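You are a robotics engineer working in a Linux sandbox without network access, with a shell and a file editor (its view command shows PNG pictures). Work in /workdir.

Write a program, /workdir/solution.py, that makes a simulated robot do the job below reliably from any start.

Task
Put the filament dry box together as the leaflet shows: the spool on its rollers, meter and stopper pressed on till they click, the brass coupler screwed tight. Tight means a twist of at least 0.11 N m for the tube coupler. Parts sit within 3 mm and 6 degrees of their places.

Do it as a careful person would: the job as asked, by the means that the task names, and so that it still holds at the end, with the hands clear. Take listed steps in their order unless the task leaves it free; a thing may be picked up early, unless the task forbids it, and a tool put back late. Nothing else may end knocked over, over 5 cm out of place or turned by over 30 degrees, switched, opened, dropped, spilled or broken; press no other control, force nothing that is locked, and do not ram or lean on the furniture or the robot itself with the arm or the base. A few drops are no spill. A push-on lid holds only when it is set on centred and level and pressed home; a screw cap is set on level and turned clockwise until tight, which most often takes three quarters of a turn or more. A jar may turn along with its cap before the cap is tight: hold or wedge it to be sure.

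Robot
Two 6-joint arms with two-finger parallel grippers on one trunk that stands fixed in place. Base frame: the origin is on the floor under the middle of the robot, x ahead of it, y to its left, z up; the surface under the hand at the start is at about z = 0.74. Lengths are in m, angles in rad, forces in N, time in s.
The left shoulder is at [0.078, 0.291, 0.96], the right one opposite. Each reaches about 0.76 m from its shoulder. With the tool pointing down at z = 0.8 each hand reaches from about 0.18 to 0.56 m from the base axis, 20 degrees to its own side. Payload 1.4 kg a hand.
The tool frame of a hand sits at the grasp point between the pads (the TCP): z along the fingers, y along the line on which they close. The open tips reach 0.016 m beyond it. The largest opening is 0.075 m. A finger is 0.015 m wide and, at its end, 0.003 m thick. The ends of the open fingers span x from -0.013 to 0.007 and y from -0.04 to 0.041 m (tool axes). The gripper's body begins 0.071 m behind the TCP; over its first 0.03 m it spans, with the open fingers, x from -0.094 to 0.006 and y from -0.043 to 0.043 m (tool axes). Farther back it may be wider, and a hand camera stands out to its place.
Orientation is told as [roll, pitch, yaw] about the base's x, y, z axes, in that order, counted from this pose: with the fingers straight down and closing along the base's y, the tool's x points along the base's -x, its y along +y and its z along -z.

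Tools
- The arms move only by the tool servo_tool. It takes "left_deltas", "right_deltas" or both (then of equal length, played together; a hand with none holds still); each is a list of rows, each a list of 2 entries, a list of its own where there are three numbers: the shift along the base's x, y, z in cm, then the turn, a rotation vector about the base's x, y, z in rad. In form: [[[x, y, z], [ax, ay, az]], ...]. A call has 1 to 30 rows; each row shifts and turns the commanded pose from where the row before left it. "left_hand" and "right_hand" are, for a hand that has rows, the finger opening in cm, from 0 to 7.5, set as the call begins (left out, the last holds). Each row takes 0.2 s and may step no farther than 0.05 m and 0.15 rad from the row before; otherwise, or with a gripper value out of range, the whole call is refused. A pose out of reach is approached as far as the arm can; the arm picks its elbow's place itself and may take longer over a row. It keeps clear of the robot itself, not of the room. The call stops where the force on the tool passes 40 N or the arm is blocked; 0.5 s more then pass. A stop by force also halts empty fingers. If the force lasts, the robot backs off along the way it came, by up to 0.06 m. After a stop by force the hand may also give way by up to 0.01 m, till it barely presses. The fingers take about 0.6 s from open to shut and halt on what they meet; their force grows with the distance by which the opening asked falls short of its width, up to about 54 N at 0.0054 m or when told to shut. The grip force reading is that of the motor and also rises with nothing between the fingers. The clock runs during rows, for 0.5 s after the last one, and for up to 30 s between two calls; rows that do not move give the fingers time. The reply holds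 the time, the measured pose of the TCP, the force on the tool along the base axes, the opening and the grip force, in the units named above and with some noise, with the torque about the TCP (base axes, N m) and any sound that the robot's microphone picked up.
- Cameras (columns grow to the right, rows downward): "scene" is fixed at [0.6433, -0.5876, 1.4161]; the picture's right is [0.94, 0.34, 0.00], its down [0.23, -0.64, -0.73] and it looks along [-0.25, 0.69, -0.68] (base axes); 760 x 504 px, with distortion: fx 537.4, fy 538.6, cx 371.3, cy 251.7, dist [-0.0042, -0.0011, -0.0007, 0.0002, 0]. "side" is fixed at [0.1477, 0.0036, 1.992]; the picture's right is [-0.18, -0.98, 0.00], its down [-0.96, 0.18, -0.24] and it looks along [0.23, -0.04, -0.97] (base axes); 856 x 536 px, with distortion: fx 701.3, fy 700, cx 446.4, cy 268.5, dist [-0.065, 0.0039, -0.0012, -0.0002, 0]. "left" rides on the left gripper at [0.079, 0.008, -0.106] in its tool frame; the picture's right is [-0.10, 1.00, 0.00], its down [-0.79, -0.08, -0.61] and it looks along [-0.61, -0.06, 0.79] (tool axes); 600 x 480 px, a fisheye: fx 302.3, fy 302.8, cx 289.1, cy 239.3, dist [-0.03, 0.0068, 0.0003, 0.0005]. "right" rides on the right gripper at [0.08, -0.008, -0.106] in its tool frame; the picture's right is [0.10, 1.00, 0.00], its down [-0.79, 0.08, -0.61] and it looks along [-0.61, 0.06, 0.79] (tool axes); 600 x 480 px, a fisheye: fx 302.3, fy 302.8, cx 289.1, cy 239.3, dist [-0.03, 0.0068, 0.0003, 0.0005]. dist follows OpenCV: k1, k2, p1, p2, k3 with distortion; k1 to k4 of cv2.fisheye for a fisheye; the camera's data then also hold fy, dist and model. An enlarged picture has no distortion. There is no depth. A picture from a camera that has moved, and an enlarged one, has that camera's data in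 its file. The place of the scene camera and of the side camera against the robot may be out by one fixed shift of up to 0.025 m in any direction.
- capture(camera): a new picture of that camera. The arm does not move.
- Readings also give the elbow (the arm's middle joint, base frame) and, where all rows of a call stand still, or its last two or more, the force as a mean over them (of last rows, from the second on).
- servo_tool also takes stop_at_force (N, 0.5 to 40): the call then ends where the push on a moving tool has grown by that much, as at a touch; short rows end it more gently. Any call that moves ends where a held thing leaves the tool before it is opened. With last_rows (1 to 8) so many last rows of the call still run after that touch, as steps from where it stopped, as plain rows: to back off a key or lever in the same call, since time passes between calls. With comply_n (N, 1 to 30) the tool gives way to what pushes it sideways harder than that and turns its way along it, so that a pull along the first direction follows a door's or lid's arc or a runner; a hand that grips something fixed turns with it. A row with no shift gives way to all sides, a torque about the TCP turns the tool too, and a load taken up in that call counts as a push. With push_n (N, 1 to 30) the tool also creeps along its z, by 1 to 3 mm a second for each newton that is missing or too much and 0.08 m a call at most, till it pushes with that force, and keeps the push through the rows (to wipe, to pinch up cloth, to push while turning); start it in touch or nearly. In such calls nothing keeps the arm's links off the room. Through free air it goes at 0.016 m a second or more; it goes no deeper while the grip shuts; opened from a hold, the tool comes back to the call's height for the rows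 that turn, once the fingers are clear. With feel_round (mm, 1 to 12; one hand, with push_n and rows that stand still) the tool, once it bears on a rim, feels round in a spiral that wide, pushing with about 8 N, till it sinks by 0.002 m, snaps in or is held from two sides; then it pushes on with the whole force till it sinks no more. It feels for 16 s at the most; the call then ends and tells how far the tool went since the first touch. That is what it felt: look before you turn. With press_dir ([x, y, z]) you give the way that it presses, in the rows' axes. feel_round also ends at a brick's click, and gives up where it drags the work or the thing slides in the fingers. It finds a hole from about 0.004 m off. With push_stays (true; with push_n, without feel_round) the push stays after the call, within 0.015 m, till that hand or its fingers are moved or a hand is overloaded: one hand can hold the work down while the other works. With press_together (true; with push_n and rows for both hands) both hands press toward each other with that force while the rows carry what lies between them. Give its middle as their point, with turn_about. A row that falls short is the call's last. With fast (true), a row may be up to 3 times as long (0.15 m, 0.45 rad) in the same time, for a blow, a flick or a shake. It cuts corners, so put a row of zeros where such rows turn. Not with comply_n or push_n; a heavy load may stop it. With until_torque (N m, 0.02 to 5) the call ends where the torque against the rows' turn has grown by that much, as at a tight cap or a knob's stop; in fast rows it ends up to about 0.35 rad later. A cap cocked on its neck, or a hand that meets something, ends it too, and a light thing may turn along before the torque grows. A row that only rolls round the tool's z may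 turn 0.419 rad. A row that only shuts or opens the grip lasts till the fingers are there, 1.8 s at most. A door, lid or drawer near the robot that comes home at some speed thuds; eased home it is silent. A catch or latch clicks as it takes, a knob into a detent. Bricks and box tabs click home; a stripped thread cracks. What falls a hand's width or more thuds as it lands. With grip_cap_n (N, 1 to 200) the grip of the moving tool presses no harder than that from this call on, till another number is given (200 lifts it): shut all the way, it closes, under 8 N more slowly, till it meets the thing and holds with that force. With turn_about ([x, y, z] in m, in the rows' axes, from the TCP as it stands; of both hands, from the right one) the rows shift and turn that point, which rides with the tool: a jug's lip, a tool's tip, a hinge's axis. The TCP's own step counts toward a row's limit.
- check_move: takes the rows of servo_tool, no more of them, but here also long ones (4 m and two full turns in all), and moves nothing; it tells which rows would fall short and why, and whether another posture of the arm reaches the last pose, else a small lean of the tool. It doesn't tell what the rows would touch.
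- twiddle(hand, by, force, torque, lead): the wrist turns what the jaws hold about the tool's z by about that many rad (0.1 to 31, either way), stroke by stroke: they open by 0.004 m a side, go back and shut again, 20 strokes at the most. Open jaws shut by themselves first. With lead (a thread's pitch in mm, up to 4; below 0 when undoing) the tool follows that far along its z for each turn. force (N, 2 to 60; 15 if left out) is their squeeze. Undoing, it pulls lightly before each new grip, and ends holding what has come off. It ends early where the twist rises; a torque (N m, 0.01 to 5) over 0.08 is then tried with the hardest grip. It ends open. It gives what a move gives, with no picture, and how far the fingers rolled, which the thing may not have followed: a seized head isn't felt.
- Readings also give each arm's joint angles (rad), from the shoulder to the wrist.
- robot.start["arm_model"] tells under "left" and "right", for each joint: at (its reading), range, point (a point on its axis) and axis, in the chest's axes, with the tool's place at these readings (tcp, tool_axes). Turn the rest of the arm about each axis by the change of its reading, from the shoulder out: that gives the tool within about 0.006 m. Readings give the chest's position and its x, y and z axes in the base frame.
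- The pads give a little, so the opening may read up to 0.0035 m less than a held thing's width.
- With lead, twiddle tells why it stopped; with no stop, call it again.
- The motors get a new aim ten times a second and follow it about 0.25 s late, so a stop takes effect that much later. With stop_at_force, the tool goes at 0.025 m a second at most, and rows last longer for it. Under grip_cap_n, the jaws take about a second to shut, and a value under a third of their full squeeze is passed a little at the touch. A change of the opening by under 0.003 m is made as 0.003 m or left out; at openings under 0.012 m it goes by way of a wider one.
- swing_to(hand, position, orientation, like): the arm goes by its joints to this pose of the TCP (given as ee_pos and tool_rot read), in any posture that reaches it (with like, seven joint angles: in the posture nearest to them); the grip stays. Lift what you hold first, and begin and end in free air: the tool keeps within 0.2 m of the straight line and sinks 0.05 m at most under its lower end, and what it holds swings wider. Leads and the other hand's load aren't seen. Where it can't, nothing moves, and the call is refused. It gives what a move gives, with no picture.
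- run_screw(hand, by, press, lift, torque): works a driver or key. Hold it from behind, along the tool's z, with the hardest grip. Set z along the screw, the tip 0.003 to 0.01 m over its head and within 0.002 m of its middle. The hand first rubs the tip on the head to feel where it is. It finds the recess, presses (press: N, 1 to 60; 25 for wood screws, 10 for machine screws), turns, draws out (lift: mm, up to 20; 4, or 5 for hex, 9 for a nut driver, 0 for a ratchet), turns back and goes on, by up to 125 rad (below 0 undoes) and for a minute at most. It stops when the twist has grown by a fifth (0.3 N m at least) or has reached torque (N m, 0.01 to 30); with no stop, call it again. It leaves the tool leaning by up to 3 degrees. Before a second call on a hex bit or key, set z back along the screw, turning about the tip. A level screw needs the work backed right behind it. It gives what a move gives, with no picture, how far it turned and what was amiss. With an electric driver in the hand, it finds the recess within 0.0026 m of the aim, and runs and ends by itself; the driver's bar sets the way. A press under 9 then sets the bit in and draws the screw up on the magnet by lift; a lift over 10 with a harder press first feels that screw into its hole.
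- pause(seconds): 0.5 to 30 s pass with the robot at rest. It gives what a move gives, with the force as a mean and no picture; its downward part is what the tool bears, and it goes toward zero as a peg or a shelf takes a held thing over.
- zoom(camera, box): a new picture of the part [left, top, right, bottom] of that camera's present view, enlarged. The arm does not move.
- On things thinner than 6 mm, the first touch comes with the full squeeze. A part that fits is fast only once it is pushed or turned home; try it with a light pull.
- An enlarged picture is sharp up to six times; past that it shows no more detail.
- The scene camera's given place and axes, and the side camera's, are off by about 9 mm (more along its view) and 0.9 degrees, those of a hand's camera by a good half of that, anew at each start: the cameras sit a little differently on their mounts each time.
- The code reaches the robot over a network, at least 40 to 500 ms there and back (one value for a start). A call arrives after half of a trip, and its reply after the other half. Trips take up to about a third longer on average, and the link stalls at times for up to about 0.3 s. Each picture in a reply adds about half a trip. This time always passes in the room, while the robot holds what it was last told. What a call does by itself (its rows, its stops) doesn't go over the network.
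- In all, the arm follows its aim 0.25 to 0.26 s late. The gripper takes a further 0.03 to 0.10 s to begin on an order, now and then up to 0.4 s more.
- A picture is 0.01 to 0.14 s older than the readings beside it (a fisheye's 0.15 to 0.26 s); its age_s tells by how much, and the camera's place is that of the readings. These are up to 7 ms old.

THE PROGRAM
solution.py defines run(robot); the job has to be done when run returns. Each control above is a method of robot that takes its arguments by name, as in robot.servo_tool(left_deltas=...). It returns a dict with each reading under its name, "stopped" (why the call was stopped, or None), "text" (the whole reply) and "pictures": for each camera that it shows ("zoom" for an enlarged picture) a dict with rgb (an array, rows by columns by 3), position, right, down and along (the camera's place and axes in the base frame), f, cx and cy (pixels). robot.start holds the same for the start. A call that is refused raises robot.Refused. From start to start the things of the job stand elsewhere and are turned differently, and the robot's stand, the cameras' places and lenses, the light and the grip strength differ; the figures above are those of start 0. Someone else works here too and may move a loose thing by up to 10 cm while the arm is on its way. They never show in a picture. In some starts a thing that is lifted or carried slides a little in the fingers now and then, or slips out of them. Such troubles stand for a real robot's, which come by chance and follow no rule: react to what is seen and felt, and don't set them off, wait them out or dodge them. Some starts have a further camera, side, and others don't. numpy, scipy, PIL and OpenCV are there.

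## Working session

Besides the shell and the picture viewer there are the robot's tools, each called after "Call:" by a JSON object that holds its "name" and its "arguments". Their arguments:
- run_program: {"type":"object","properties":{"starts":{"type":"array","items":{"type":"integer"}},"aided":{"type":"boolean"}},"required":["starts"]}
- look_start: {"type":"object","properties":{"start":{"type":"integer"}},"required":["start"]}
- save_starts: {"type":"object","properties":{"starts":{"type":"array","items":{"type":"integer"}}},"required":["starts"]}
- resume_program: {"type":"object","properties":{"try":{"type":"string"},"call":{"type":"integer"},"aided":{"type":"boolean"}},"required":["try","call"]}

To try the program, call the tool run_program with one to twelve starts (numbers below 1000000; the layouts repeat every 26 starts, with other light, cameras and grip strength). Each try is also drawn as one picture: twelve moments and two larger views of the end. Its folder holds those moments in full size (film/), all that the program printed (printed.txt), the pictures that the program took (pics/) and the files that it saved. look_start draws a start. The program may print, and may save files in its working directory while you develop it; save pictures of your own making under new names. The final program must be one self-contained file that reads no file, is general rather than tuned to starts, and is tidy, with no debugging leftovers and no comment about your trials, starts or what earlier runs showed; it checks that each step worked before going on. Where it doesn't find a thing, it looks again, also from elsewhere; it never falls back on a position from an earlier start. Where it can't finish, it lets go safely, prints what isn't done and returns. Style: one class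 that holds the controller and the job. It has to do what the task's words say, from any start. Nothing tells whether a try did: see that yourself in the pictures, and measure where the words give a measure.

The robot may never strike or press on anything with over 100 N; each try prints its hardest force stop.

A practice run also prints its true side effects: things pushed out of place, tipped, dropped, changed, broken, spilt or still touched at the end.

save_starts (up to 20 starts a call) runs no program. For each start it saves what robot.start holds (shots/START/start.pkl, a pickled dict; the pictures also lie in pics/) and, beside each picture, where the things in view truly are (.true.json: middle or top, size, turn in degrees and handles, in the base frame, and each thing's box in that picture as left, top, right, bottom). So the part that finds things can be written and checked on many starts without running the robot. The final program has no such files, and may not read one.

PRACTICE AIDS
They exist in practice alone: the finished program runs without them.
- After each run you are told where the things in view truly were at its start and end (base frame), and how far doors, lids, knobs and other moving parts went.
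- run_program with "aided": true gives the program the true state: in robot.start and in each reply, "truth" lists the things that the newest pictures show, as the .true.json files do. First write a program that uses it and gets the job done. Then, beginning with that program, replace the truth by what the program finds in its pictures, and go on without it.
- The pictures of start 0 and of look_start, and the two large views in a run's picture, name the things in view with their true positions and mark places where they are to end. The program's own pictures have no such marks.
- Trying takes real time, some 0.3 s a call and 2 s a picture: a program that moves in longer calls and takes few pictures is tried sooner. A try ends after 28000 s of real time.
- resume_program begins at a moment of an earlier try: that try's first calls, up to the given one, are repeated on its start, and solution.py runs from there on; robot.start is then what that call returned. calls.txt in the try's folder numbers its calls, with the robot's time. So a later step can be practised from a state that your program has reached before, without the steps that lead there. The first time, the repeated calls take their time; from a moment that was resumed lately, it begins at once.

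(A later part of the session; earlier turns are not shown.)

```bash
cd /workdir; cat src/c_models.py; cat dev/strokes.py; cat dev/edit.py; cat solution.py; python3 dev/strokes.py 030 25 | cut -c1-260 | tail -60
```

```text
# ---------------------------------------------------------------- the kit and the gripper (mm)

def base_shape():
    solids = [("teal", slab(102, 48, 6, (0, 7)))]
    for s in (-1, 1):
        for x0, x1, c0, c1 in ((-95, -39.4, 2, 1.5), (-32.6, 32.6, 1.5, 1.5), (39.4, 95, 1.5, 2)):
            solids.append(("teal", np.r_[block((x0, x1), (s * 31, s * 40), (1, 25)),
                                         block((x0 + c0, x1 - c1), (s * 31, s * 38), (28.8,))]))
        solids += [("teal", block((-95, 95), (s * 31, s * 40), (1, 19))),
                   ("teal", block((-95, 95), (s * 38, s * 40), (1, 24.9))),
                   ("teal", block((s * 62, s * 65.5), (-31, 31), (1, 23.7))),
                   ("teal", block((s * 90.5, s * 94), (-31, 31), (1, 23.7)))]
        solids += [("teal", block((e * 62, e * 94), (s * 26.5, s * 31), (1, 23.7))) for e in (-1, 1)]
    return shape(*solids)


def hood_shape():
    solids = [("teal", slab(99, 44, 4, (140.3, 143))),
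              ("teal", np.r_[slab(21.8, 6.8, 2, (142, 165)), slab(20.3, 5.3, 1, (166.8,))]),
              ("white", lathe([(4.9, 143), (4.9, 150.2), (3.9, 151.2)], (46, -22), 20)),
              ("brass", lathe([(5, 143), (5, 150), (4, 151)], (76, 16), 20))]
    ring = lathe([(20.8, 142), (20.8, 149.3), (24.3, 142), (24.3, 149.3)], (-62, 0), 24).reshape(4, 24, 3)
    solids += [("teal", np.r_[ring[:, k - 1], ring[:, k]]) for k in range(24)]
    for s in (-1, 1):
        solids += [("teal", block((-98.6, 98.6), (s * 41.2, s * 44), (0, 6))),
                   ("teal", block((s * 96.3, s * 98.7), (-43.9, 43.9), (0, 6)))]
    return shape(*solids)


def both_ends(*solids):
    return [(paint, points * [1, 1, s]) for paint, points in solids for s in (-1, 1)]


def basket_shape():
    rim = [slab(145 - inset, 115 - inset, 20 - inset, (0,)) for inset in (0, 4.5)]
    order = np.argsort(np.arctan2(rim[0][:, 1], rim[0][:, 0]))
    outer, inner = rim[0][order], rim[1][order]
    walls = [np.array([outer[k - 1], outer[k], inner[k - 1], inner[k]]) for k in range(len(order))]
    return shape(*[("paper", np.r_[wall, wall + Z * 60]) for wall in walls])


LEAFLET_SLANT = 30 * DEG
SHAPES = {
    "leaflet": shape(("paper", carry(spin(Y * LEAFLET_SLANT), block((0, 3), (-210, 210), (1, 297))))),
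    "basket": basket_shape(),
    "board": shape(("pale", slab(285, 150, 8, (0, 6))), ("grey", block((147, 243), (-110, -42), (5, 8.5))),
                   *[("grey", np.r_[block((156, 244), (50, 110), (5, 9)), block(end, (50, 110), (21,))])
                     for end in ((156, 159), (241, 244))]),
    "base": base_shape(),
    "hood": hood_shape(),
    "roller": shape(("white", lathe([(8, -25), (8, 25)], sides=24)),
                    *both_ends(("white", lathe([(8, 24), (10.5, 26.5), (10.5, 29.6)], sides=24)),
                               ("any", lathe([(2.3, 27), (2.3, 36.5)], sides=16)))),
    "spool": shape(("purple", lathe([(53.7, -19.5), (53.7, 19.5)], sides=48)),
                   *both_ends(("card", lathe([(60, 19.5), (60, 22)], sides=48)),
                              ("black", lathe([(16, 0), (16, 22.05)], sides=24)))),
    "cartridge": shape(("grey", np.r_[slab(11, 25, 2, (-27.8, 27.8)), slab(9.8, 23.8, 1, (-29, 29))]),
                       ("granule", block((-11.05, 11.05), (-21.4, 21.4), (-22.1, 22.1))),
                       ("granule", block((-7.25, 7.25), (-25.05, 25.05), (-22.1, 22.1)))),
    "meter": shape(("black", lathe([(20.5, -8), (20.5, 7), (19.5, 8)])),
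                   ("display", block((-15.2, 15.2), (-8.8, 8.8), (0, 8.05)))),
    "stopper": shape(("red", lathe([(8.5, -7.7), (8.5, 6.2), (7, 7.7)])), ("any", lathe([(5.2, -7.75), (5.2, 0)], sides=24))),
    "coupler": shape(("brass", lathe([(10.7, -9), (10.7, 3)])), ("blue", lathe([(6, 3), (6, 7.5)])),
                     ("blue", lathe([(7, 7), (7, 9)])), ("any", lathe([(2, 8), (2, 9.02)], sides=24))),
}
FINGER_SECTIONS = ((16, -4.1, 5.3, -0.3, 2), (14.5, -5.5, 6.5, -0.35, 2.5), (-13, -30, 6.8, 0.66, 7.5),
                   (-53.7, -66.1, 6.6, 3.25, 24.8))      # z, back x, front x, inner y, outer y
PALM = shape(("finger", block((-96, 9), (-70, 70), (-85, -50))), ("finger", lathe([(30, -200), (30, -80)], (-44, 0), 12)))


@functools.lru_cache
def fingers_shape(opening):
    half = opening / 2 / MM
    solids = []
    for s in (-1, 1):
        cuts = [block((back, front), (s * (half + inner), s * (half + outer)), (z,))
                for z, back, front, inner, outer in FINGER_SECTIONS]
        solids += [("finger", np.concatenate(cuts[:3])), ("finger", np.concatenate(cuts[2:]))]
    return shape(*solids)

import sys,re
for s in sys.argv[2:]:
    out=[]
    for l in open(f'/workdir/runs/{sys.argv[1]}_start{s}/log.txt'):
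        if 'TAKE coupler' in l: out.append([])
        if m:=re.search(r'stroke (\d+) \[(.*?)\] F \[(.*?)\] T \[(.*?)\] (.*)',l):
            d=[float(x) for x in m[2].split()]; T=[float(x) for x in m[4].split()]; out[-1].append((-d[5]/17.45,T[2]/10,eval(m[5])))
    print(s,' | '.join(f'{sum(x[0] for x in o):.0f}deg/{len(o)} max{max(x[1] for x in o):.0f} hood{o[-1][2][-1][0]:.0f}' for o in out if o),'END',' '.join(f'{a:.0f}:{b:.0f}' for a,b,c in out[-1][-9:]))
def sub(p,*pairs):
    p='/workdir/src/'+p if '/' not in p else p
    s=open(p).read()
    for a,b in pairs:
        assert s.count(a)==1,(p,a,s.count(a)); s=s.replace(a,b)
    open(p,'w').write(s)
def replace_def(p,name,text):
    """replace a function/method (with decorators) by new text"""
    import re
    p='/workdir/src/'+p if '/' not in p else p
    L=open(p).read().split('\n'); i=[k for k,l in enumerate(L) if re.match(r'\s*def '+name+r'\(',l)]; assert len(i)==1,(name,i); i=i[0]
    ind=len(L[i])-len(L[i].lstrip()); j=i+1
    while j<len(L) and (not L[j].strip() or len(L[j])-len(L[j].lstrip())>ind): j+=1
    while not L[j-1].strip(): j-=1
    while L[i-1].strip().startswith('@'): i-=1
    new=text.strip('\n').split('\n') if text.strip() else []
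    if not new and i>0 and not L[i-1].strip(): i-=1
    open(p,'w').write('\n'.join(L[:i]+new+L[j:]))
import sys; sys.path.insert(0,'/workdir/dev')
from devjob import *
class X(Dev):
    def survey(s):
        r=super().survey(); s.save('survey'); return r
def run(robot):
    sys.stdout=open('log.txt','w',buffering=1)
    job=X(Tap(robot))
    try: job.run()
    except Exception: traceback.print_exc(file=sys.stdout)
    finally: job.robot.save(); job.save('end'); print('CPU',time.process_time())
25 29deg/4 max7 hood-90 | 156deg/13 max12 hood-89 | 158deg/13 max11 hood-89 | 157deg/13 max11 hood-89 | 161deg/14 max12 hood-89 | 156deg/13 max12 hood-89 | 108deg/19 max27 hood-90 END 2:20 3:25 3:22 3:23 3:23 3:23 2:23 3:26 3:27
```

```bash
cd /workdir; grep -n "stroke\|TAKE coupler\|judge coupler" runs/030_start25/log.txt | tail -42 | cut -c1-200; echo; grep -n "stroke\|TAKE coupler\|judge coupler" runs/030_start11/log.txt | tail -32 | cut -c1-200
```

```text
388:[536 953s]   stroke 5 [   0.9    1.1    0.3  -12.1  -11.1 -237.6] F [-4.3 -2.2  6. ] T [-20. 140.  70.] [(117.0, 0.907), (-89.0, 0.837)]
389:[537 955s]   stroke 5 [   1.2    0.9    0.    -9.5   -8.4 -228.7] F [-3.9 -2.5  5.5] T [-70. 200.  70.] [(104.0, 0.907), (-89.0, 0.837)]
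390:[538 957s]   stroke 5 [   0.8    1.3   -0.4    4.2   -3.6 -231.2] F [-4.1 -2.5  5.7] T [-180.  220.   90.] [(91.0, 0.907), (-89.0, 0.837)]
391:[539 958s]   stroke 1 [  0.1   0.5   0.   -0.7  -1.7 -40.9] F [-4.2 -3.   5.5] T [-160.  250.   90.] [(88.0, 0.907), (-89.0, 0.837)]
394:[542 960s]   judge coupler seated [1.7 2.3] 0.8deg False 1.84 [([75.3, 15.7, 161.5], 177.0, 0)]
395:[542 960s] TAKE coupler right cost 3.75 width 22 tilt 30 to hood
400:[557 987s]   stroke 1 [ -0.5  -0.5  -0.   -0.5  -1.8 -47.6] F [5.1 0.5 5.2] T [-20.  40.  90.] [(86.0, 0.907), (-89.0, 0.837)]
401:[558 988s]   stroke 1 [ -0.5   0.7  -0.1  -3.    0.8 -50.8] F [4.4 0.1 5.3] T [100. -30.  80.] [(83.0, 0.907), (-89.0, 0.837)]
402:[559 990s]   stroke 5 [  -1.1   -1.3   -0.1   -8.1   -4.3 -255.6] F [ 5.  -0.4  5.6] T [110. 170.  80.] [(69.0, 0.907), (-89.0, 0.837)]
403:[560 992s]   stroke 5 [  -1.3    1.     0.    -5.2    0.5 -245.1] F [ 4.3 -0.1  5.5] T [ 70. 230.  80.] [(55.0, 0.907), (-89.0, 0.837)]
404:[561 994s]   stroke 5 [  -0.9    1.3   -0.    -3.5    0.9 -245. ] F [ 4.3 -0.3  4.8] T [150. 120. 100.] [(41.0, 0.907), (-89.0, 0.837)]
405:[562 997s]   stroke 5 [  -0.9    1.9   -0.3   -2.8   -3.3 -250.2] F [4.4 0.2 5. ] T [110. 100.  50.] [(27.0, 0.907), (-89.0, 0.837)]
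406:[563 999s]   stroke 5 [  -0.     0.8   -1.8   -2.4   -2.  -248. ] F [-4.5 -2.5  6.9] T [120.  10.  90.] [(12.0, 0.907), (-89.0, 0.837)]
407:[564 1001s]   stroke 5 [   0.1    1.9   -0.2   -3.2  -10.6 -241.3] F [-4.  -1.8  7. ] T [20. 30. 70.] [(-1.0, 0.907), (-89.0, 0.837)]
408:[565 1003s]   stroke 5 [   0.6    1.3   -0.2   -6.    -4.1 -243.2] F [-5.4 -2.1  6.9] T [ 40. -50. 100.] [(-15.0, 0.907), (-89.0, 0.837)]
409:[566 1005s]   stroke 5 [   0.7    0.8    0.3   -6.6   -7.7 -236.2] F [-4.9 -2.3  6.6] T [ 40.  30. 120.] [(-29.0, 0.907), (-89.0, 0.837)]
410:[567 1007s]   stroke 5 [   1.1    1.6    0.1  -12.6  -11.1 -237.3] F [-4.7 -2.4  6.5] T [ 0. 80. 60.] [(-42.0, 0.907), (-89.0, 0.837)]
411:[568 1009s]   stroke 5 [   1.1    0.6   -0.2  -11.9  -16.  -230.2] F [-4.3 -1.9  6.5] T [-70. 170. 110.] [(-55.0, 0.907), (-89.0, 0.837)]
412:[569 1011s]   stroke 4 [   0.2    2.1   -0.2    0.3   -2.9 -187.7] F [-4.2 -2.6  6. ] T [-160.  190.   90.] [(-66.0, 0.907), (-89.0, 0.837)]
415:[573 1014s]   judge coupler seated [0.8 1.4] 0.7deg False 2.27 [([75.3, 16.7, 161.5], 23.0, 0)]
416:[573 1014s] TAKE coupler right cost 3.85 width 22 tilt 30 to hood
421:[587 1039s]   stroke 1 [ -0.1  -0.2   0.2  -4.5  -2.3 -48.8] F [5.1 0.5 5.7] T [ 60. -10.  80.] [(-69.0, 0.907), (-89.0, 0.837)]
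422:[588 1040s]   stroke 1 [ -0.6   0.1  -0.    0.5  -1.7 -53.6] F [4.8 0.1 5.2] T [160. -30.  80.] [(-72.0, 0.907), (-89.0, 0.837)]
423:[589 1043s]   stroke 5 [  -2.2   -0.5   -0.2   -6.7   -0.1 -249.6] F [ 4.8 -1.   5.2] T [160. 150.  60.] [(-86.0, 0.907), (-89.0, 0.837)]
424:[590 1045s]   stroke 5 [  -2.5    1.7   -0.3   -2.6   -0.3 -246.8] F [ 4.5 -0.2  4.8] T [ 50. 250.  80.] [(-100.0, 0.907), (-89.0, 0.837)]
425:[591 1047s]   stroke 5 [  -1.7    1.6    0.1   -4.     2.6 -244.2] F [4.  0.2 4. ] T [110.   0. 110.] [(-114.0, 0.907), (-89.0, 0.837)]
426:[592 1049s]   stroke 5 [  -2.     2.3   -0.1   -0.2   -3.5 -239.4] F [4.9 0.6 4.4] T [  0. 240. 110.] [(-128.0, 0.907), (-89.0, 0.838)]
427:[593 1051s]   stroke 5 [  -1.1    2.4   -2.    -3.     0.8 -235.9] F [-1.5 -1.6  6.6] T [ 40. 210. 160.] [(-141.0, 0.907), (-90.0, 0.837)]
428:[594 1052s]   stroke 1 [ -0.1   0.7  -0.1  -1.5  -1.6 -48.2] F [-3.4 -2.   7.2] T [-30. 170. 190.] [(-144.0, 0.907), (-90.0, 0.837)]
429:[595 1053s]   stroke 1 [ -0.2   0.5   0.1  -0.7   0.5 -46.2] F [-4.  -2.1  7.1] T [-20. 150. 220.] [(-147.0, 0.907), (-90.0, 0.837)]
430:[596 1055s]   stroke 1 [ -0.    0.3  -0.1   1.2  -1.6 -47.7] F [-3.5 -1.9  7. ] T [-80. 200. 240.] [(-149.0, 0.907), (-90.0, 0.837)]
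431:[597 1056s]   stroke 1 [ -0.1   0.5  -0.   -1.3  -1.4 -41.6] F [-4.1 -1.6  7. ] T [-40. 150. 200.] [(-152.0, 0.907), (-90.0, 0.837)]
432:[598 1057s]   stroke 1 [ -0.4   2.    0.1  -2.5   0.1 -53.5] F [-3.5 -1.9  7.2] T [ 60. 260. 250.] [(-155.0, 0.907), (-90.0, 0.837)]
433:[599 1058s]   stroke 1 [  0.1   0.3  -0.    0.6   0.2 -46.2] F [-4.  -1.6  7.2] T [ 10. 120. 220.] [(-158.0, 0.907), (-90.0, 0.837)]
434:[600 1060s]   stroke 1 [ -0.    0.8  -0.   -1.5  -1.7 -48. ] F [-3.5 -1.8  7.2] T [-20. 230. 230.] [(-160.0, 0.907), (-90.0, 0.837)]
435:[601 1061s]   stroke 1 [  0.6  -1.4  -0.1   1.7   3.  -44.7] F [-3.7 -2.   6.8] T [-70. 180. 230.] [(-163.0, 0.907), (-90.0, 0.837)]
436:[602 1062s]   stroke 1 [ -0.3   2.6   0.1  -1.7  -2.  -51.6] F [-3.7 -2.3  7.4] T [ 10. 240. 230.] [(-166.0, 0.907), (-90.0, 0.837)]
437:[603 1063s]   stroke 1 [ -0.    0.3   0.1  -0.9  -0.6 -41.7] F [-3.3 -1.7  6.9] T [-10. 260. 230.] [(-168.0, 0.907), (-90.0, 0.837)]
438:[604 1065s]   stroke 1 [  0.2   0.3  -0.2  -1.5  -1.9 -51.4] F [-3.2 -1.7  7. ] T [ 30. 270. 260.] [(-171.0, 0.907), (-90.0, 0.837)]
439:[605 1066s]   stroke 1 [  0.2   0.5  -0.1   1.   -0.8 -50.7] F [-3.5 -1.9  7. ] T [  0. 270. 270.] [(-174.0, 0.907), (-90.0, 0.837)]
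442:[609 1071s]   judge coupler seated [2.5 2.4] 0.8deg True 2.57 [([75.3, 14.7, 161.5], -85.0, 0)]
457:[615 1076s]   judge coupler seated [1.  1.3] 1.5deg True 2.57 [([75.3, 14.7, 161.5], -85.0, 0)]

528:[788 1372s]   judge coupler unseen [15.1  3.6] 1.4deg False 2.45 [([-75.9, -15.7, 161.5], 102.0, 0)]
532:[793 1392s]   judge coupler seated [1.4 3.6] 1.3deg False 2.45 [([-75.9, -15.7, 161.5], 102.0, 0)]
533:[793 1392s] TAKE coupler left cost 5.12 width 22 tilt 40 to hood
538:[808 1423s]   stroke 1 [ -0.   -0.4  -0.2   1.3   4.7 -45. ] F [ 1.8 -2.9  6.7] T [-120.  -90.   80.] [(5.0, 0.907), (85.0, 0.837)]
539:[809 1424s]   stroke 1 [ -0.1   0.6  -0.   -1.9   1.9 -53.5] F [ 2.  -2.5  6.4] T [ -10. -130.   80.] [(2.0, 0.907), (85.0, 0.837)]
540:[810 1426s]   stroke 5 [  -0.4    2.3    0.2   -1.4    3.1 -239.7] F [ 1.6 -1.7  6.8] T [-150.    0.   70.] [(-12.0, 0.907), (85.0, 0.837)]
541:[811 1428s]   stroke 5 [   0.2    2.4    0.4   -1.8    5.5 -240.5] F [ 2.1 -1.6  6.5] T [-130.   50.  110.] [(-25.0, 0.907), (85.0, 0.837)]
542:[812 1430s]   stroke 5 [   0.6    2.3   -0.    -2.3    4.7 -240.5] F [ 1.3 -1.3  6.7] T [-50.  50. 130.] [(-39.0, 0.906), (85.0, 0.837)]
543:[813 1432s]   stroke 5 [   1.1    2.3   -1.4    1.    10.7 -240.5] F [-6.2  2.   4.7] T [-60. -80.  60.] [(-53.0, 0.906), (85.0, 0.837)]
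544:[814 1434s]   stroke 5 [   1.9    1.7   -0.1    0.1    5.6 -238.4] F [-5.4  1.9  4.8] T [-100.   40.   90.] [(-66.0, 0.906), (85.0, 0.837)]
545:[815 1436s]   stroke 5 [   2.2    0.8    0.1   -1.1    3.7 -239. ] F [-5.6  1.3  4.8] T [30. 80. 80.] [(-80.0, 0.906), (85.0, 0.837)]
546:[816 1438s]   stroke 5 [   2.9    0.9    0.3   -7.4    1.2 -236.3] F [-5.6  1.2  4.2] T [ 10. 140.  70.] [(-93.0, 0.906), (85.0, 0.837)]
547:[817 1441s]   stroke 5 [   4.8   -0.9    0.4   -8.8   -5.2 -237.8] F [-5.6  1.1  4.6] T [  0. 180.  70.] [(-107.0, 0.906), (85.0, 0.838)]
548:[818 1442s]   stroke 1 [  7.2  -1.3   7.1 -22.8 -25.5 -39.7] F [-5.2  1.4  6.5] T [ 40. 200.  80.] [(-110.0, 0.906), (85.0, 0.838)]
551:[821 1444s]   judge coupler seated [3.  1.6] 0.9deg False 2.78 [([-74.9, -15.6, 160.5], -15.0, 0)]
552:[821 1444s] TAKE coupler left cost 5.21 width 22 tilt 49 to hood
557:[833 1466s]   stroke 1 [ -0.5  -0.7  -0.4  -1.3   2.1 -50.9] F [ 2.  -3.8  6.3] T [-20. -40.  50.] [(-110.0, 0.906), (85.0, 0.837)]
558:[834 1468s]   stroke 1 [ -0.3   0.6  -0.    0.8  -2.5 -49.6] F [ 1.5 -2.9  6.1] T [ -30. -120.   70.] [(-113.0, 0.906), (85.0, 0.837)]
559:[835 1470s]   stroke 5 [  -0.9    2.4    0.4   -2.6    4.4 -234.7] F [ 0.7 -2.1  6.1] T [-160. -110.  100.] [(-126.0, 0.906), (85.0, 0.837)]
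560:[836 1472s]   stroke 5 [  -0.3    3.     0.3   -1.8   -0.1 -236.5] F [ 0.3 -1.4  6.2] T [-140.   70.  130.] [(-139.0, 0.906), (85.0, 0.837)]
561:[837 1474s]   stroke 5 [   0.8    3.1   -0.1   -1.7   -1.2 -234.5] F [ 1.1 -0.7  6. ] T [-180.   70.   90.] [(-153.0, 0.906), (85.0, 0.837)]
562:[838 1476s]   stroke 5 [   1.4    3.5   -1.3   -2.3   12.9 -241.8] F [-5.8  2.3  6.4] T [-80. -40.  90.] [(-167.0, 0.906), (85.0, 0.837)]
563:[839 1478s]   stroke 5 [   2.     2.     0.1    0.     9.7 -241.8] F [-6.7  2.4  6.3] T [  0. -60.  90.] [(180.0, 0.906), (85.0, 0.837)]
564:[840 1480s]   stroke 5 [   2.6    1.8    0.1   -7.     6.  -235. ] F [-6.   1.5  5.7] T [ 20.  80. 220.] [(167.0, 0.906), (85.0, 0.837)]
565:[841 1481s]   stroke 1 [  0.6   0.3  -0.2  -4.3  -0.5 -48.2] F [-5.7  1.   5.6] T [  0. 120. 230.] [(164.0, 0.906), (85.0, 0.837)]
566:[842 1482s]   stroke 1 [  0.9   0.2   0.1   7.3   6.4 -46.2] F [-5.1  1.   5.2] T [ 10.   0. 250.] [(162.0, 0.906), (85.0, 0.837)]
567:[843 1483s]   stroke 1 [  0.4   0.2  -0.   -5.4  -3.4 -46.1] F [-5.2  0.7  5.4] T [-40. 120. 250.] [(159.0, 0.906), (85.0, 0.837)]
568:[844 1485s]   stroke 1 [  0.3   0.1   0.1  -3.4  -1.8 -45.3] F [-4.8  0.9  4.7] T [-80. 120. 270.] [(157.0, 0.906), (84.0, 0.837)]
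569:[845 1486s]   stroke 1 [  0.8   0.7   0.   -2.7   2.4 -49.6] F [-4.8  0.8  4.9] T [-60. 100. 330.] [(154.0, 0.906), (84.0, 0.837)]
570:[846 1487s]   stroke 1 [  0.8  -0.    0.1   0.5   2.4 -42.9] F [-4.4  0.2  4.7] T [-60. 120. 430.] [(154.0, 0.906), (84.0, 0.837)]
573:[850 1492s]   judge coupler seated [3.2 1.3] 0.4deg True 3.06 [([-76.0, -14.7, 160.5], 249.0, 0)]
588:[856 1498s]   judge coupler seated [0.4 1.7] 0.4deg True 3.06 [([-76.0, -14.7, 160.5], 249.0, 0)]
```

```bash
cd /workdir; nproc; cat src/d_arms.py | sed -n 1,150p
```

```text
2


# ---------------------------------------------------------------- kinematics

# Joint axes and their offsets from the joint before: swivel, shoulder, elbow, wrist pitch, wrist side, roll.
LINKS = ((Z, (0, 0, 0)), (Y, (0.02, 0, 0)), (Y, (0, 0, 0.264)), (Y, (-0.06, 0, 0.245)), (-X, (0, 0, 0.074)), (Z, (0, 0, 0)))
TOOL_OFFSET = np.array([0.044, 0, 0.1663])
UPPER_ARM, FOREARM, ELBOW_CRANK = 0.264, np.hypot(0.245, 0.06), np.arctan2(0.06, 0.245)
JOINT_LOW = np.array([-2.2, -1.0, ELBOW_CRANK + 0.25, -1.535, -1.535, -2.059])
JOINT_HIGH = np.array([2.2, 2.05, 2.9, 1.535, 1.535, 2.059])
FRICTION_LAG = np.array([8, 22, 14, 13, 16, 14]) * 1e-3      # how far a joint trails its command
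STIFFNESS = np.array([80, 80, 80, 12, 10, 10])               # N m per rad
BACKLASH = np.array([3.3, 0, 0, 0, 2.1, 1.5]) * 1e-3
# Expected size of an arm's errors: joint zeros, sag, the foot's pose, the tool's pose.
ERROR_SPREAD = np.repeat([0.03, 0.04, 0.007, 0.012, 0.002, 0.005], [6, 4, 3, 3, 3, 3])


def link_frames(joints):
    """Frames of the six links and of the tool, relative to the arm's foot; joints may be a stack."""
    frames = [np.eye(4)]
    for k, (axis, offset) in enumerate(LINKS):
        frames.append(frames[-1] @ shift(offset) @ spins(axis, joints[..., k]))
    return frames[1:] + [frames[-1] @ shift(TOOL_OFFSET)]


def solve_joints(tool):
    """Joint angles for tool poses relative to the arm's foot (nan where out of reach)."""
    x, z = tool[..., :3, 0], tool[..., :3, 2]
    wrist = tool[..., :3, 3] - TOOL_OFFSET[0] * x - TOOL_OFFSET[2] * z
    swivel = np.arctan2(wrist[..., 1], wrist[..., 0])
    level = np.swapaxes(spins(Z, swivel)[..., :3, :3], -1, -2)
    x, z, wrist = (np.moveaxis((level @ v[..., None])[..., 0], -1, 0) for v in (x, z, wrist))
    pitch, side = np.arctan2(z[0], z[2]) % (2 * np.pi), np.arcsin(np.clip(z[1], -1, 1))
    out = wrist[0] - LINKS[1][1][0] - LINKS[4][1][2] * np.sin(pitch)
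    up = wrist[2] - LINKS[4][1][2] * np.cos(pitch)
    cosine = (out ** 2 + up ** 2 - UPPER_ARM ** 2 - FOREARM ** 2) / (2 * UPPER_ARM * FOREARM)
    bend = np.where(np.abs(cosine) < 1, np.arccos(np.clip(cosine, -1, 1)), np.nan)
    shoulder = np.arctan2(out, up) - np.arctan2(FOREARM * np.sin(bend), UPPER_ARM + FOREARM * np.cos(bend))
    roll = np.arctan2(x[1] * np.cos(side) - (x[0] * np.sin(pitch) + x[2] * np.cos(pitch)) * np.sin(side),
                      x[0] * np.cos(pitch) - x[2] * np.sin(pitch))
    elbow = bend + ELBOW_CRANK
    return np.stack([swivel, shoulder, elbow, pitch - shoulder - elbow, side, roll], -1)


def joint_errors(errors, joints):
    """How far the links stand from their readings: zero offsets, and sag in proportion to gravity's lever."""
    slopes = np.cumsum(joints[..., 1:4], -1) - [0, ELBOW_CRANK, 0]
    levers = np.cumsum((np.sin(slopes) * [UPPER_ARM, FOREARM, 0.14])[..., ::-1], -1)[..., ::-1]
    sideways = -0.07 * np.sin(joints[..., 4:5]) * np.cos(slopes[..., 2:])
    still = np.zeros_like(sideways)
    return errors[:6] + np.concatenate([still, errors[6:9] * levers, -errors[9] * sideways, still], -1)


def true_frames(arm, joints, errors=None):
    """Where the links and the tool of an arm really are, by its calibration."""
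    errors = arm.errors if errors is None else errors
    frames = [nudged(arm.foot, errors[10:16]) @ f for f in link_frames(joints + joint_errors(errors, joints))]
    return frames[:-1] + [frames[-1] @ nudged(np.eye(4), errors[16:])]


def true_tool(arm, joints=None):
    return true_frames(arm, arm.joints if joints is None else joints)[-1]


def joints_for(arm, tool):
    """The joint angles at which the tool really has the given poses."""
    ideal = solve_joints(inverse(nudged(arm.foot, arm.errors[10:16])) @ tool @ inverse(nudged(np.eye(4), arm.errors[16:])))
    return ideal - joint_errors(arm.errors, ideal - arm.errors[:6])


def joint_room(joints):
    """Distance from the nearest joint limit, negative where a pose is out of reach."""
    return np.nan_to_num(np.minimum(joints - JOINT_LOW, JOINT_HIGH - joints).min(-1), nan=-1)


def tool_slopes(arm, joints, point):
    """Motion of a point that rides with the tool, and the tool's turn, per joint angle."""
    frames = true_frames(arm, joints)
    axes = [frame[:3, :3] @ axis for frame, (axis, _) in zip(frames, LINKS)]
    return np.array([np.r_[np.cross(axis, point - frame[:3, 3]), axis] for frame, axis in zip(frames, axes)]).T


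def calibrate(arms, sightings, landmark):
    """Errors of the arms, and the pose of a landmark, that best explain how the hand cameras saw it."""
    size = len(ERROR_SPREAD)
    state = np.concatenate([arm.errors for arm in arms] + [np.zeros(6)])
    level = between(landmark, standing([*landmark[:2, 3], BOARD], heading(landmark)))
    expected = np.r_[np.zeros(size * len(arms)), level]
    spread = np.concatenate([ERROR_SPREAD] * len(arms) + [[1, 1, 0.003, 0.012, 0.012, 1]])

    def gaps(values):
        place, result = nudged(landmark, values[-6:]), np.zeros((len(sightings), 6))
        for k, arm in enumerate(arms):
            own = [i for i, s in enumerate(sightings) if s.arm is arm]
            if own:
                tools = true_frames(arm, np.array([sightings[i].joints for i in own]), values[k * size:(k + 1) * size])[-1]
                seen = tools @ arm.mount @ np.array([sightings[i].from_camera for i in own])
                result[own] = np.c_[seen[:, :3, 3] - place[:3, 3], turn_of(seen @ inverse(place))]
        return result / np.repeat([0.0009, 0.004], 3)

    for _ in range(4):
        now = gaps(state)
        weight = np.repeat(1 / (1 + (now ** 2).sum(1) / (4 * np.median((now ** 2).sum(1)) + 12)), 6)
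        slopes = np.stack([(gaps(state + 1e-6 * e) - now).ravel() for e in np.eye(len(state))], 1) / 1e-6
        state = state - np.linalg.solve(slopes.T @ (slopes * weight[:, None]) + np.diag(spread ** -2),
                                        slopes.T @ (now.ravel() * weight) + (state - expected) / spread ** 2)
    return [state[k * size:(k + 1) * size] for k in range(len(arms))], nudged(landmark, state[-6:])


# ---------------------------------------------------------------- clearance

FAR = 0.03              # clearances beyond this are not told apart
BODY_MARGIN = 0.009     # what the robot keeps between an arm and its body
FOREARM_BALLS = np.array([(-0.06, 0, 0.1), (-0.06, 0, 0.17), (-0.06, 0, 0.245)])
WRIST_BALLS = np.array([(0, 0, 0.04), (-0.06, 0, 0.074)])


def box(frame, half_sizes):
    return Record(frame=frame, half=np.array(half_sizes, float), round=False)


def drum(frame, radius, half_height):
    return Record(frame=frame, half=np.array([radius, radius, half_height], float), round=True)


def upright_box(x, y, z):
    """A box from three (low, high) pairs in mm."""
    limits = np.array([x, y, z]) * MM
    return box(shift(limits.mean(1)), np.diff(limits)[:, 0] / 2)


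def upright_drum(radius, z, centre=(0, 0)):
    return drum(shift(np.array([*centre, np.mean(z)]) * MM), radius * MM, (z[1] - z[0]) / 2 * MM)


# The robot's stand, its mast, and the feet of the arms with their plates.
BODY = [upright_box((-100, 160), (-420, 420), (790, 855)), upright_drum(45, (850, 1600), (-30, 0)),
        *[upright_drum(65, (850, 1050), (60, y)) for y in (-300, 300)],
        *[upright_box((-100, 80), (y - 105, y + 105), (850, 878)) for y in (-300, 300)]]


def placed(solids, frame):
    return [Record(frame=frame @ solid.frame, half=solid.half, round=solid.round) for solid in solids]


def distance_to(solid, points):
    """Signed distance from points to a box or drum."""
    local = carry(inverse(solid.frame), points)
    if solid.round:
        beyond = np.stack([length(local[..., :2]), np.abs(local[..., 2])], -1) - solid.half[1:]
```

```bash
cd /workdir; cat src/h_survey.py
```

```text
    def others(self, thing):
        """The shapes and poses of all things but one."""
        return [(other.kind.shape, other.pose) for other in self.things.values() if other is not thing]

    def move(self, thing, motion):
        """Note that a thing has moved, and so the parts that sit on it."""
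        for each in self.things.values():
            if each is thing or rides_on(each, thing):
                each.pose = nudged(np.eye(4), between(np.eye(4), motion @ each.pose))

    def shift_to(self, thing, frame):
        """Note a new pose of a thing. A seated hood takes the base along."""
        if thing.name == "hood" and thing.carrier:
            self.move(thing.carrier, footprint(frame) @ inverse(footprint(thing.pose)))
        self.move(thing, frame @ inverse(thing.pose))

    def close_up(self, arm, thing, margin=0.012):
        model = thing.kind.shape
        return self.look_at(arm, carry(thing.pose, model.centre), 0.42 * length(model.high - model.low) + margin)

    def best_fit(self, thing, view, start, likely, possible, steps, reach, enough):
        """Fit a thing's shape to a view. While its support is not enough, it is also tried from some steps away,
        and such a fit is taken if it explains clearly more of the picture.

        likely and possible are the errors of the pose to start from, each as six columns of small motions.
        """
        attempt = functools.partial(fit, thing.kind.shape, views=[view], count=int(400 + 5000 * thing.kind.size), others=self.others(thing))
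        best = attempt(start, spread=likely @ likely.T, reaches=[each for each in (6, 4, 3, 2, 1, 0.7, 0.5) if each <= reach])
        to_beat = 1.15 * best.explained + 0.006
        for step in steps:
            if best.support < enough and best.seen > GLIMPSE:
                other = attempt(nudged(start, step), spread=possible @ possible.T, reaches=(reach + 4, 4, 2, 1, 0.7, 0.5))
                merit = other.explained / (1 + 1.5 * length(between(start, other.pose)[3:]))
                if merit > to_beat and other.seen > GLIMPSE:
                    best, to_beat = other, merit
        return best

    def refit(self, thing, view, spread=(0.003, 0.04), least=SURE):
        """Refine a thing's pose from one view; returns False if the view shows that it is not there."""
        wide = np.diag(np.repeat((0.005, min(0.1, 0.006 / thing.kind.size)), 3))
        steps = np.c_[1.6 * ring(8), self.random.normal(size=(8, 4)) * [0.4, 1, 1, 1]] @ wide
        found = self.best_fit(thing, view, thing.pose, np.diag(np.repeat(spread, 3)), wide, steps, 6, CLEAR)
        if found.support >= least:
            self.shift_to(thing, found.pose)
        return found.support >= least or found.seen <= GLIMPSE

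    def track(self, carrier, view):
        """Refit a thing that should have stayed in its place and may be largely hidden."""
        return self.refit(carrier, view, (0.002, 0.01), 0.7 * SURE)

    # ------------------------------------------------------------ finding things

    def viewpoints(self, arm, points, distances, count=2500):
        """Random free postures in which the hand's camera looks down at one of the points, with the camera's poses."""
        draw = self.random.uniform
        targets = points[self.random.integers(len(points), size=count)]
        bearing = np.arctan2(targets[:, 1] - arm.foot[1, 3], targets[:, 0] - arm.foot[0, 3])
        tools = (spins(Z, bearing) @ spins(Y, draw(-0.8, 0.3, count)) @ spins(X, draw(-0.4, 0.4, count))
                 @ spins(Z, draw(-1.9, 1.9, count)) @ spin(Y * np.pi))
        rays = sight_lines(arm.lens, draw((0.3, 0.15), (0.7, 0.4), (count, 2)) * arm.size) * draw(*distances, (count, 1))
        tools[:, :3, 3] = targets - (tools[:, :3, :3] @ carry(arm.mount, rays)[..., None])[..., 0]
        joints = joints_for(arm, tools)
        good = (joint_room(joints) > 0.07) & (tools[:, 2, 3] > 0.83)
        good[good] = arm_clearance(arm, joints[good], self.balls_of(arm, OPEN), self.obstacles()) > PADDING
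        return joints[good], tools[good] @ arm.mount

    def sight_quality(self, arm, cameras, points):
        """For each camera pose, how well it shows each point: 0 if hidden, 1 from straight above at 0.3 m."""
        pixels = np.clip(project(arm.lens, carry_each(np.linalg.inv(cameras), points)), 0, arm.size - 1).astype(int)
        solids = [solid for solid in self.obstacles() if all(solid is not space for space in self.unseen)]
        offsets = cameras[:, None, :3, 3] - points
        steep = unit(offsets)[..., 2]
        return (arm.sight[pixels[..., 1], pixels[..., 0]] * in_sight(cameras[:, None, :3, 3], points, solids)
                * (steep > 0.6) * steep * 0.3 / length(offsets))

    def vantage(self, arm, spots, wanted, distances, bonus=None):
        """Go where the hand's camera best shows the wanted spots; returns how much each is wanted after that."""
        joints, cameras = self.viewpoints(arm, spots[wanted > 0.3 * np.median(wanted)], distances)
        quality = self.sight_quality(arm, cameras, spots)
        gain = quality @ wanted
        gain = gain / max(gain.max(initial=0), 1e-9) - 0.1 * np.abs(joints - arm.joints).max(1)
        for best in np.argsort(-gain - (bonus(joints, cameras) if bonus else 0))[:5]:
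            with contextlib.suppress(NoWay):
                self.travel(arm, joints[best], OPEN)
                return wanted * (1 - 0.6 * np.minimum(quality[best], 1))
        raise NoWay(f"no place for the {arm.name} hand to look from")

    def survey(self):
        """Look over the table with both hands, learn the arms' errors from the base, and find the things.

        Returns whether the base and its board were found; parts that were not are noted as lost.
        """
        spots, wanted = spots_in(np.array([[0.19, -0.55], [0.7, 0.41]]), 0.05), 1.0
        for arm in self.arms[::-1]:
            self.choose(arm)
            arm.sight = cv2.erode(open_sight(self.picture(arm)), np.ones((25, 25)), borderValue=0)
            own_side, own_fingers, support = np.where(spots[:, 1] * arm.side > -0.17, 1, 0.05), [], 0
            for step in range(12):
                known = [s.joints for s in self.sightings if s.arm is arm]
                if len(known) >= 6 and step >= 7:
                    break
                bonus = functools.partial(self.new_look_at_base, arm, known) if len(known) < 6 else None
                wanted = self.vantage(arm, spots, wanted * own_side, (0.33, 0.47), bonus) / own_side
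                if step < 2 or step < 5 and support < CLEAR:
                    own_fingers.append(self.look_at(arm, true_tool(arm)[:3, 3], 0.05))
                    support = self.sight_fingers(arm, own_fingers)
                self.views.append(self.picture(arm))
                self.sight_base(self.views[-1])
            self.park(arm)
            self.views = [self.posed(view) for view in self.views]
            sure = self.identify("hood")
        doubtful = ["hood"] * (not sure) + [name for name in SEARCH_ORDER if not self.identify(name) and name in PARTS]
        if "base" not in self.things or "board" not in self.things:
            return False
        self.board, self.unseen = self.things.pop("board"), []
        self.lost = [self.things.setdefault(name, new_thing(name, shift(-Z) @ self.board.pose)) for name in doubtful]
        return True

    def new_look_at_base(self, arm, known, joints, cameras):
        """What it is worth to see the base from postures unlike the known ones."""
        base = self.things.get("base")
        outline = carry(base.pose if base else standing([0.46, -0.04, BOARD]), block((-0.1, 0.1), (-0.05, 0.05), (0.031,)))
        novelty = np.min([length((joints - q) * [2, 1, 1, 1, 2, 0.6]) for q in known] + [np.full(len(joints), 1.5)], 0)
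        return self.sight_quality(arm, cameras, outline).all(1) * (0.3 + 0.5 * novelty)

    def identify(self, name):
        """Take the best candidate in the survey's views for a thing; returns whether it is a good one."""
        kind = KINDS[name.split()[0]]
        self.things.pop(name, None)
        found = candidates(kind, self.views, WORK_AREA, [TABLE + 0.003 * (kind.size < LARGE)], self.things.values())
        if found:
            self.things[name] = new_thing(name, found[0].pose)
            self.orient(self.things[name], self.views)
        return bool(found) and found[0].score > 0.7 * LIKELY

    def orient(self, thing, views):
        """Tell how a part lies that looks much the same in several ways."""
        if thing.name not in ("hood", *FASTENED) or thing.carrier and thing.name != "hood":
            return
        views = best_views(views, carry(thing.pose, thing.kind.core), self.others(thing), 5)
        attempt = functools.partial(fit, thing.kind.shape, views=views, spread=np.repeat([0.002, 0.002 / thing.kind.size], 3),
                                    reaches=(5, 3, 2, 1), count=int(150 + 4000 * thing.kind.size), others=self.others(thing))
        if thing.name in SMALL:
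            rests = [standing(thing.pose[:3, 3], yaw * DEG) @ tilt for tilt, yaws in thing.kind.rests for yaw in yaws]
            best = max(map(attempt, rests), key=lambda found: found.explained)
            if best.explained > 1.1 * attempt(thing.pose).explained + 0.004:
                thing.pose = best.pose
        if thing.name == "stopper":
            thing.pose = thing.pose @ spin(X * np.pi * is_upside_down(thing.pose, views))
        elif thing.name == "meter":
            thing.pose = thing.pose @ spin(Z * np.pi * reads_upside_down(thing.pose, views))
        elif thing.name == "hood" and not any(other.carrier is thing for other in self.things.values()):
            if attempt(thing.pose @ spin(Z * np.pi)).explained > 1.06 * attempt(thing.pose).explained:
                thing.pose = thing.pose @ spin(Z * np.pi)

    def examine(self, arm, thing):
        """Have a close look at a loose part; returns whether it lies the way that it was thought to."""
        view, before = self.close_up(arm, thing, 0.02), thing.pose
        if not self.refit(thing, view, (0.004, 0.08)):
            raise self.missing(thing)
        self.orient(thing, [view])
        return length(between(before, thing.pose)[3:]) < 30 * DEG

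    def study(self, thing):
        """Look along a small part that lies on its side, to tell its ends apart."""
        def end_on(_, cameras):
            return 3 * np.abs(unit(cameras[:, :3, 3] - thing.pose[:3, 3]) @ thing.pose[:3, 2])

        for arm in self.nearest_first(thing.pose):
            with contextlib.suppress(NoWay):
                self.choose(arm)
                self.vantage(arm, thing.pose[None, :3, 3] + Z * 0.014, np.ones(1), (0.16, 0.28), end_on)
                return self.examine(arm, thing)

    def find(self, thing):
        """Look for a thing that isn't where it was: round that place first, then all over the table."""
        kind, place, views = thing.kind, thing.pose[:3, 3], []
        rest = [other for other in self.things.values() if other is not thing and not rides_on(other, thing)]
        for radius, count in ((0.14, 4), (0.24, 4), (1, 10)):
            area = np.clip([place[:2] - radius, place[:2] + radius], *WORK_AREA)
            spots = spots_in(area, min(radius / 4, 0.05))
            wanted = 1 / (0.5 + length(spots[:, :2] - place[:2]) / radius)
            self.unseen = [upright_box(*area.T / MM, (700, (BOARD + min(kind.size, 0.175)) / MM))]
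            tops = [carry(other.pose, other.kind.shape.corners)[:, 2].max() for other in rest
                    if other.kind.name != "leaflet" and length(other.pose[:2, 3] - place[:2]) < radius + other.kind.size / 2]
            for arm in self.nearest_first(thing.pose)[:1 if radius < 0.2 else 2]:
                self.choose(arm)
                for _ in range(count if radius < 0.2 else count // 2):
                    wanted = self.vantage(arm, spots, wanted, (0.22, 0.33) if radius < 0.2 else (0.3, 0.45))
                    views.append(self.picture(arm))
            for top in (0, max(tops, default=0)):
                levels = np.arange(TABLE + 0.003, max(top + 0.005, BOARD), 2.5 * kind.voxel)
                found = candidates(kind, views, area, levels, rest)
                if found and found[0].score > (LIKELY if radius < 1 else 0.7 * LIKELY):
                    keeps_way = thing.name == "base" or thing.name == "hood" and thing.carrier is not None
                    turned_round = keeps_way and found[0].pose[:3, 0] @ thing.pose[:3, 0] < 0
                    self.shift_to(thing, found[0].pose @ spin(Z * np.pi * turned_round))
                    self.orient(thing, views)
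                    self.unseen = []
                    return
        raise Trouble(f"the {thing.name} was not found")

    def sight_base(self, view):
        """Use a view of the base, where it shows well, to refine the calibration."""
        base, arm = self.things.get("base"), view.arm
        guesses = [base.pose] if base else []
        if not any(s.arm is arm for s in self.sightings):
            guesses += [g.pose for g in distinct(search(KINDS["base"], [view], WORK_AREA, [BOARD]), 0.04, 0.3)[:3]]
        fits = [fit(SHAPES["base"], guess, [view], [0.03] * 3 + [0.1] * 3, (25, 15, 8, 4, 2, 1, 1)) for guess in guesses]
        found = max(fits, key=lambda f: f.support, default=None)
        if found is None or found.support < 0.42 or found.seen < 0.2:
            return found
        if base is None:
            base = self.things["base"] = new_thing("base", found.pose)
        if found.pose[:3, 0] @ base.pose[:3, 0] < 0:
            found.pose = found.pose @ spin(Z * np.pi)
        self.sightings.append(Record(arm=arm, joints=view.joints, from_camera=inverse(view.pose) @ found.pose))
        errors, base.pose = calibrate(self.arms, self.sightings, base.pose)
        for each, values in zip(self.arms, errors):
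            each.errors = values
        return found
```

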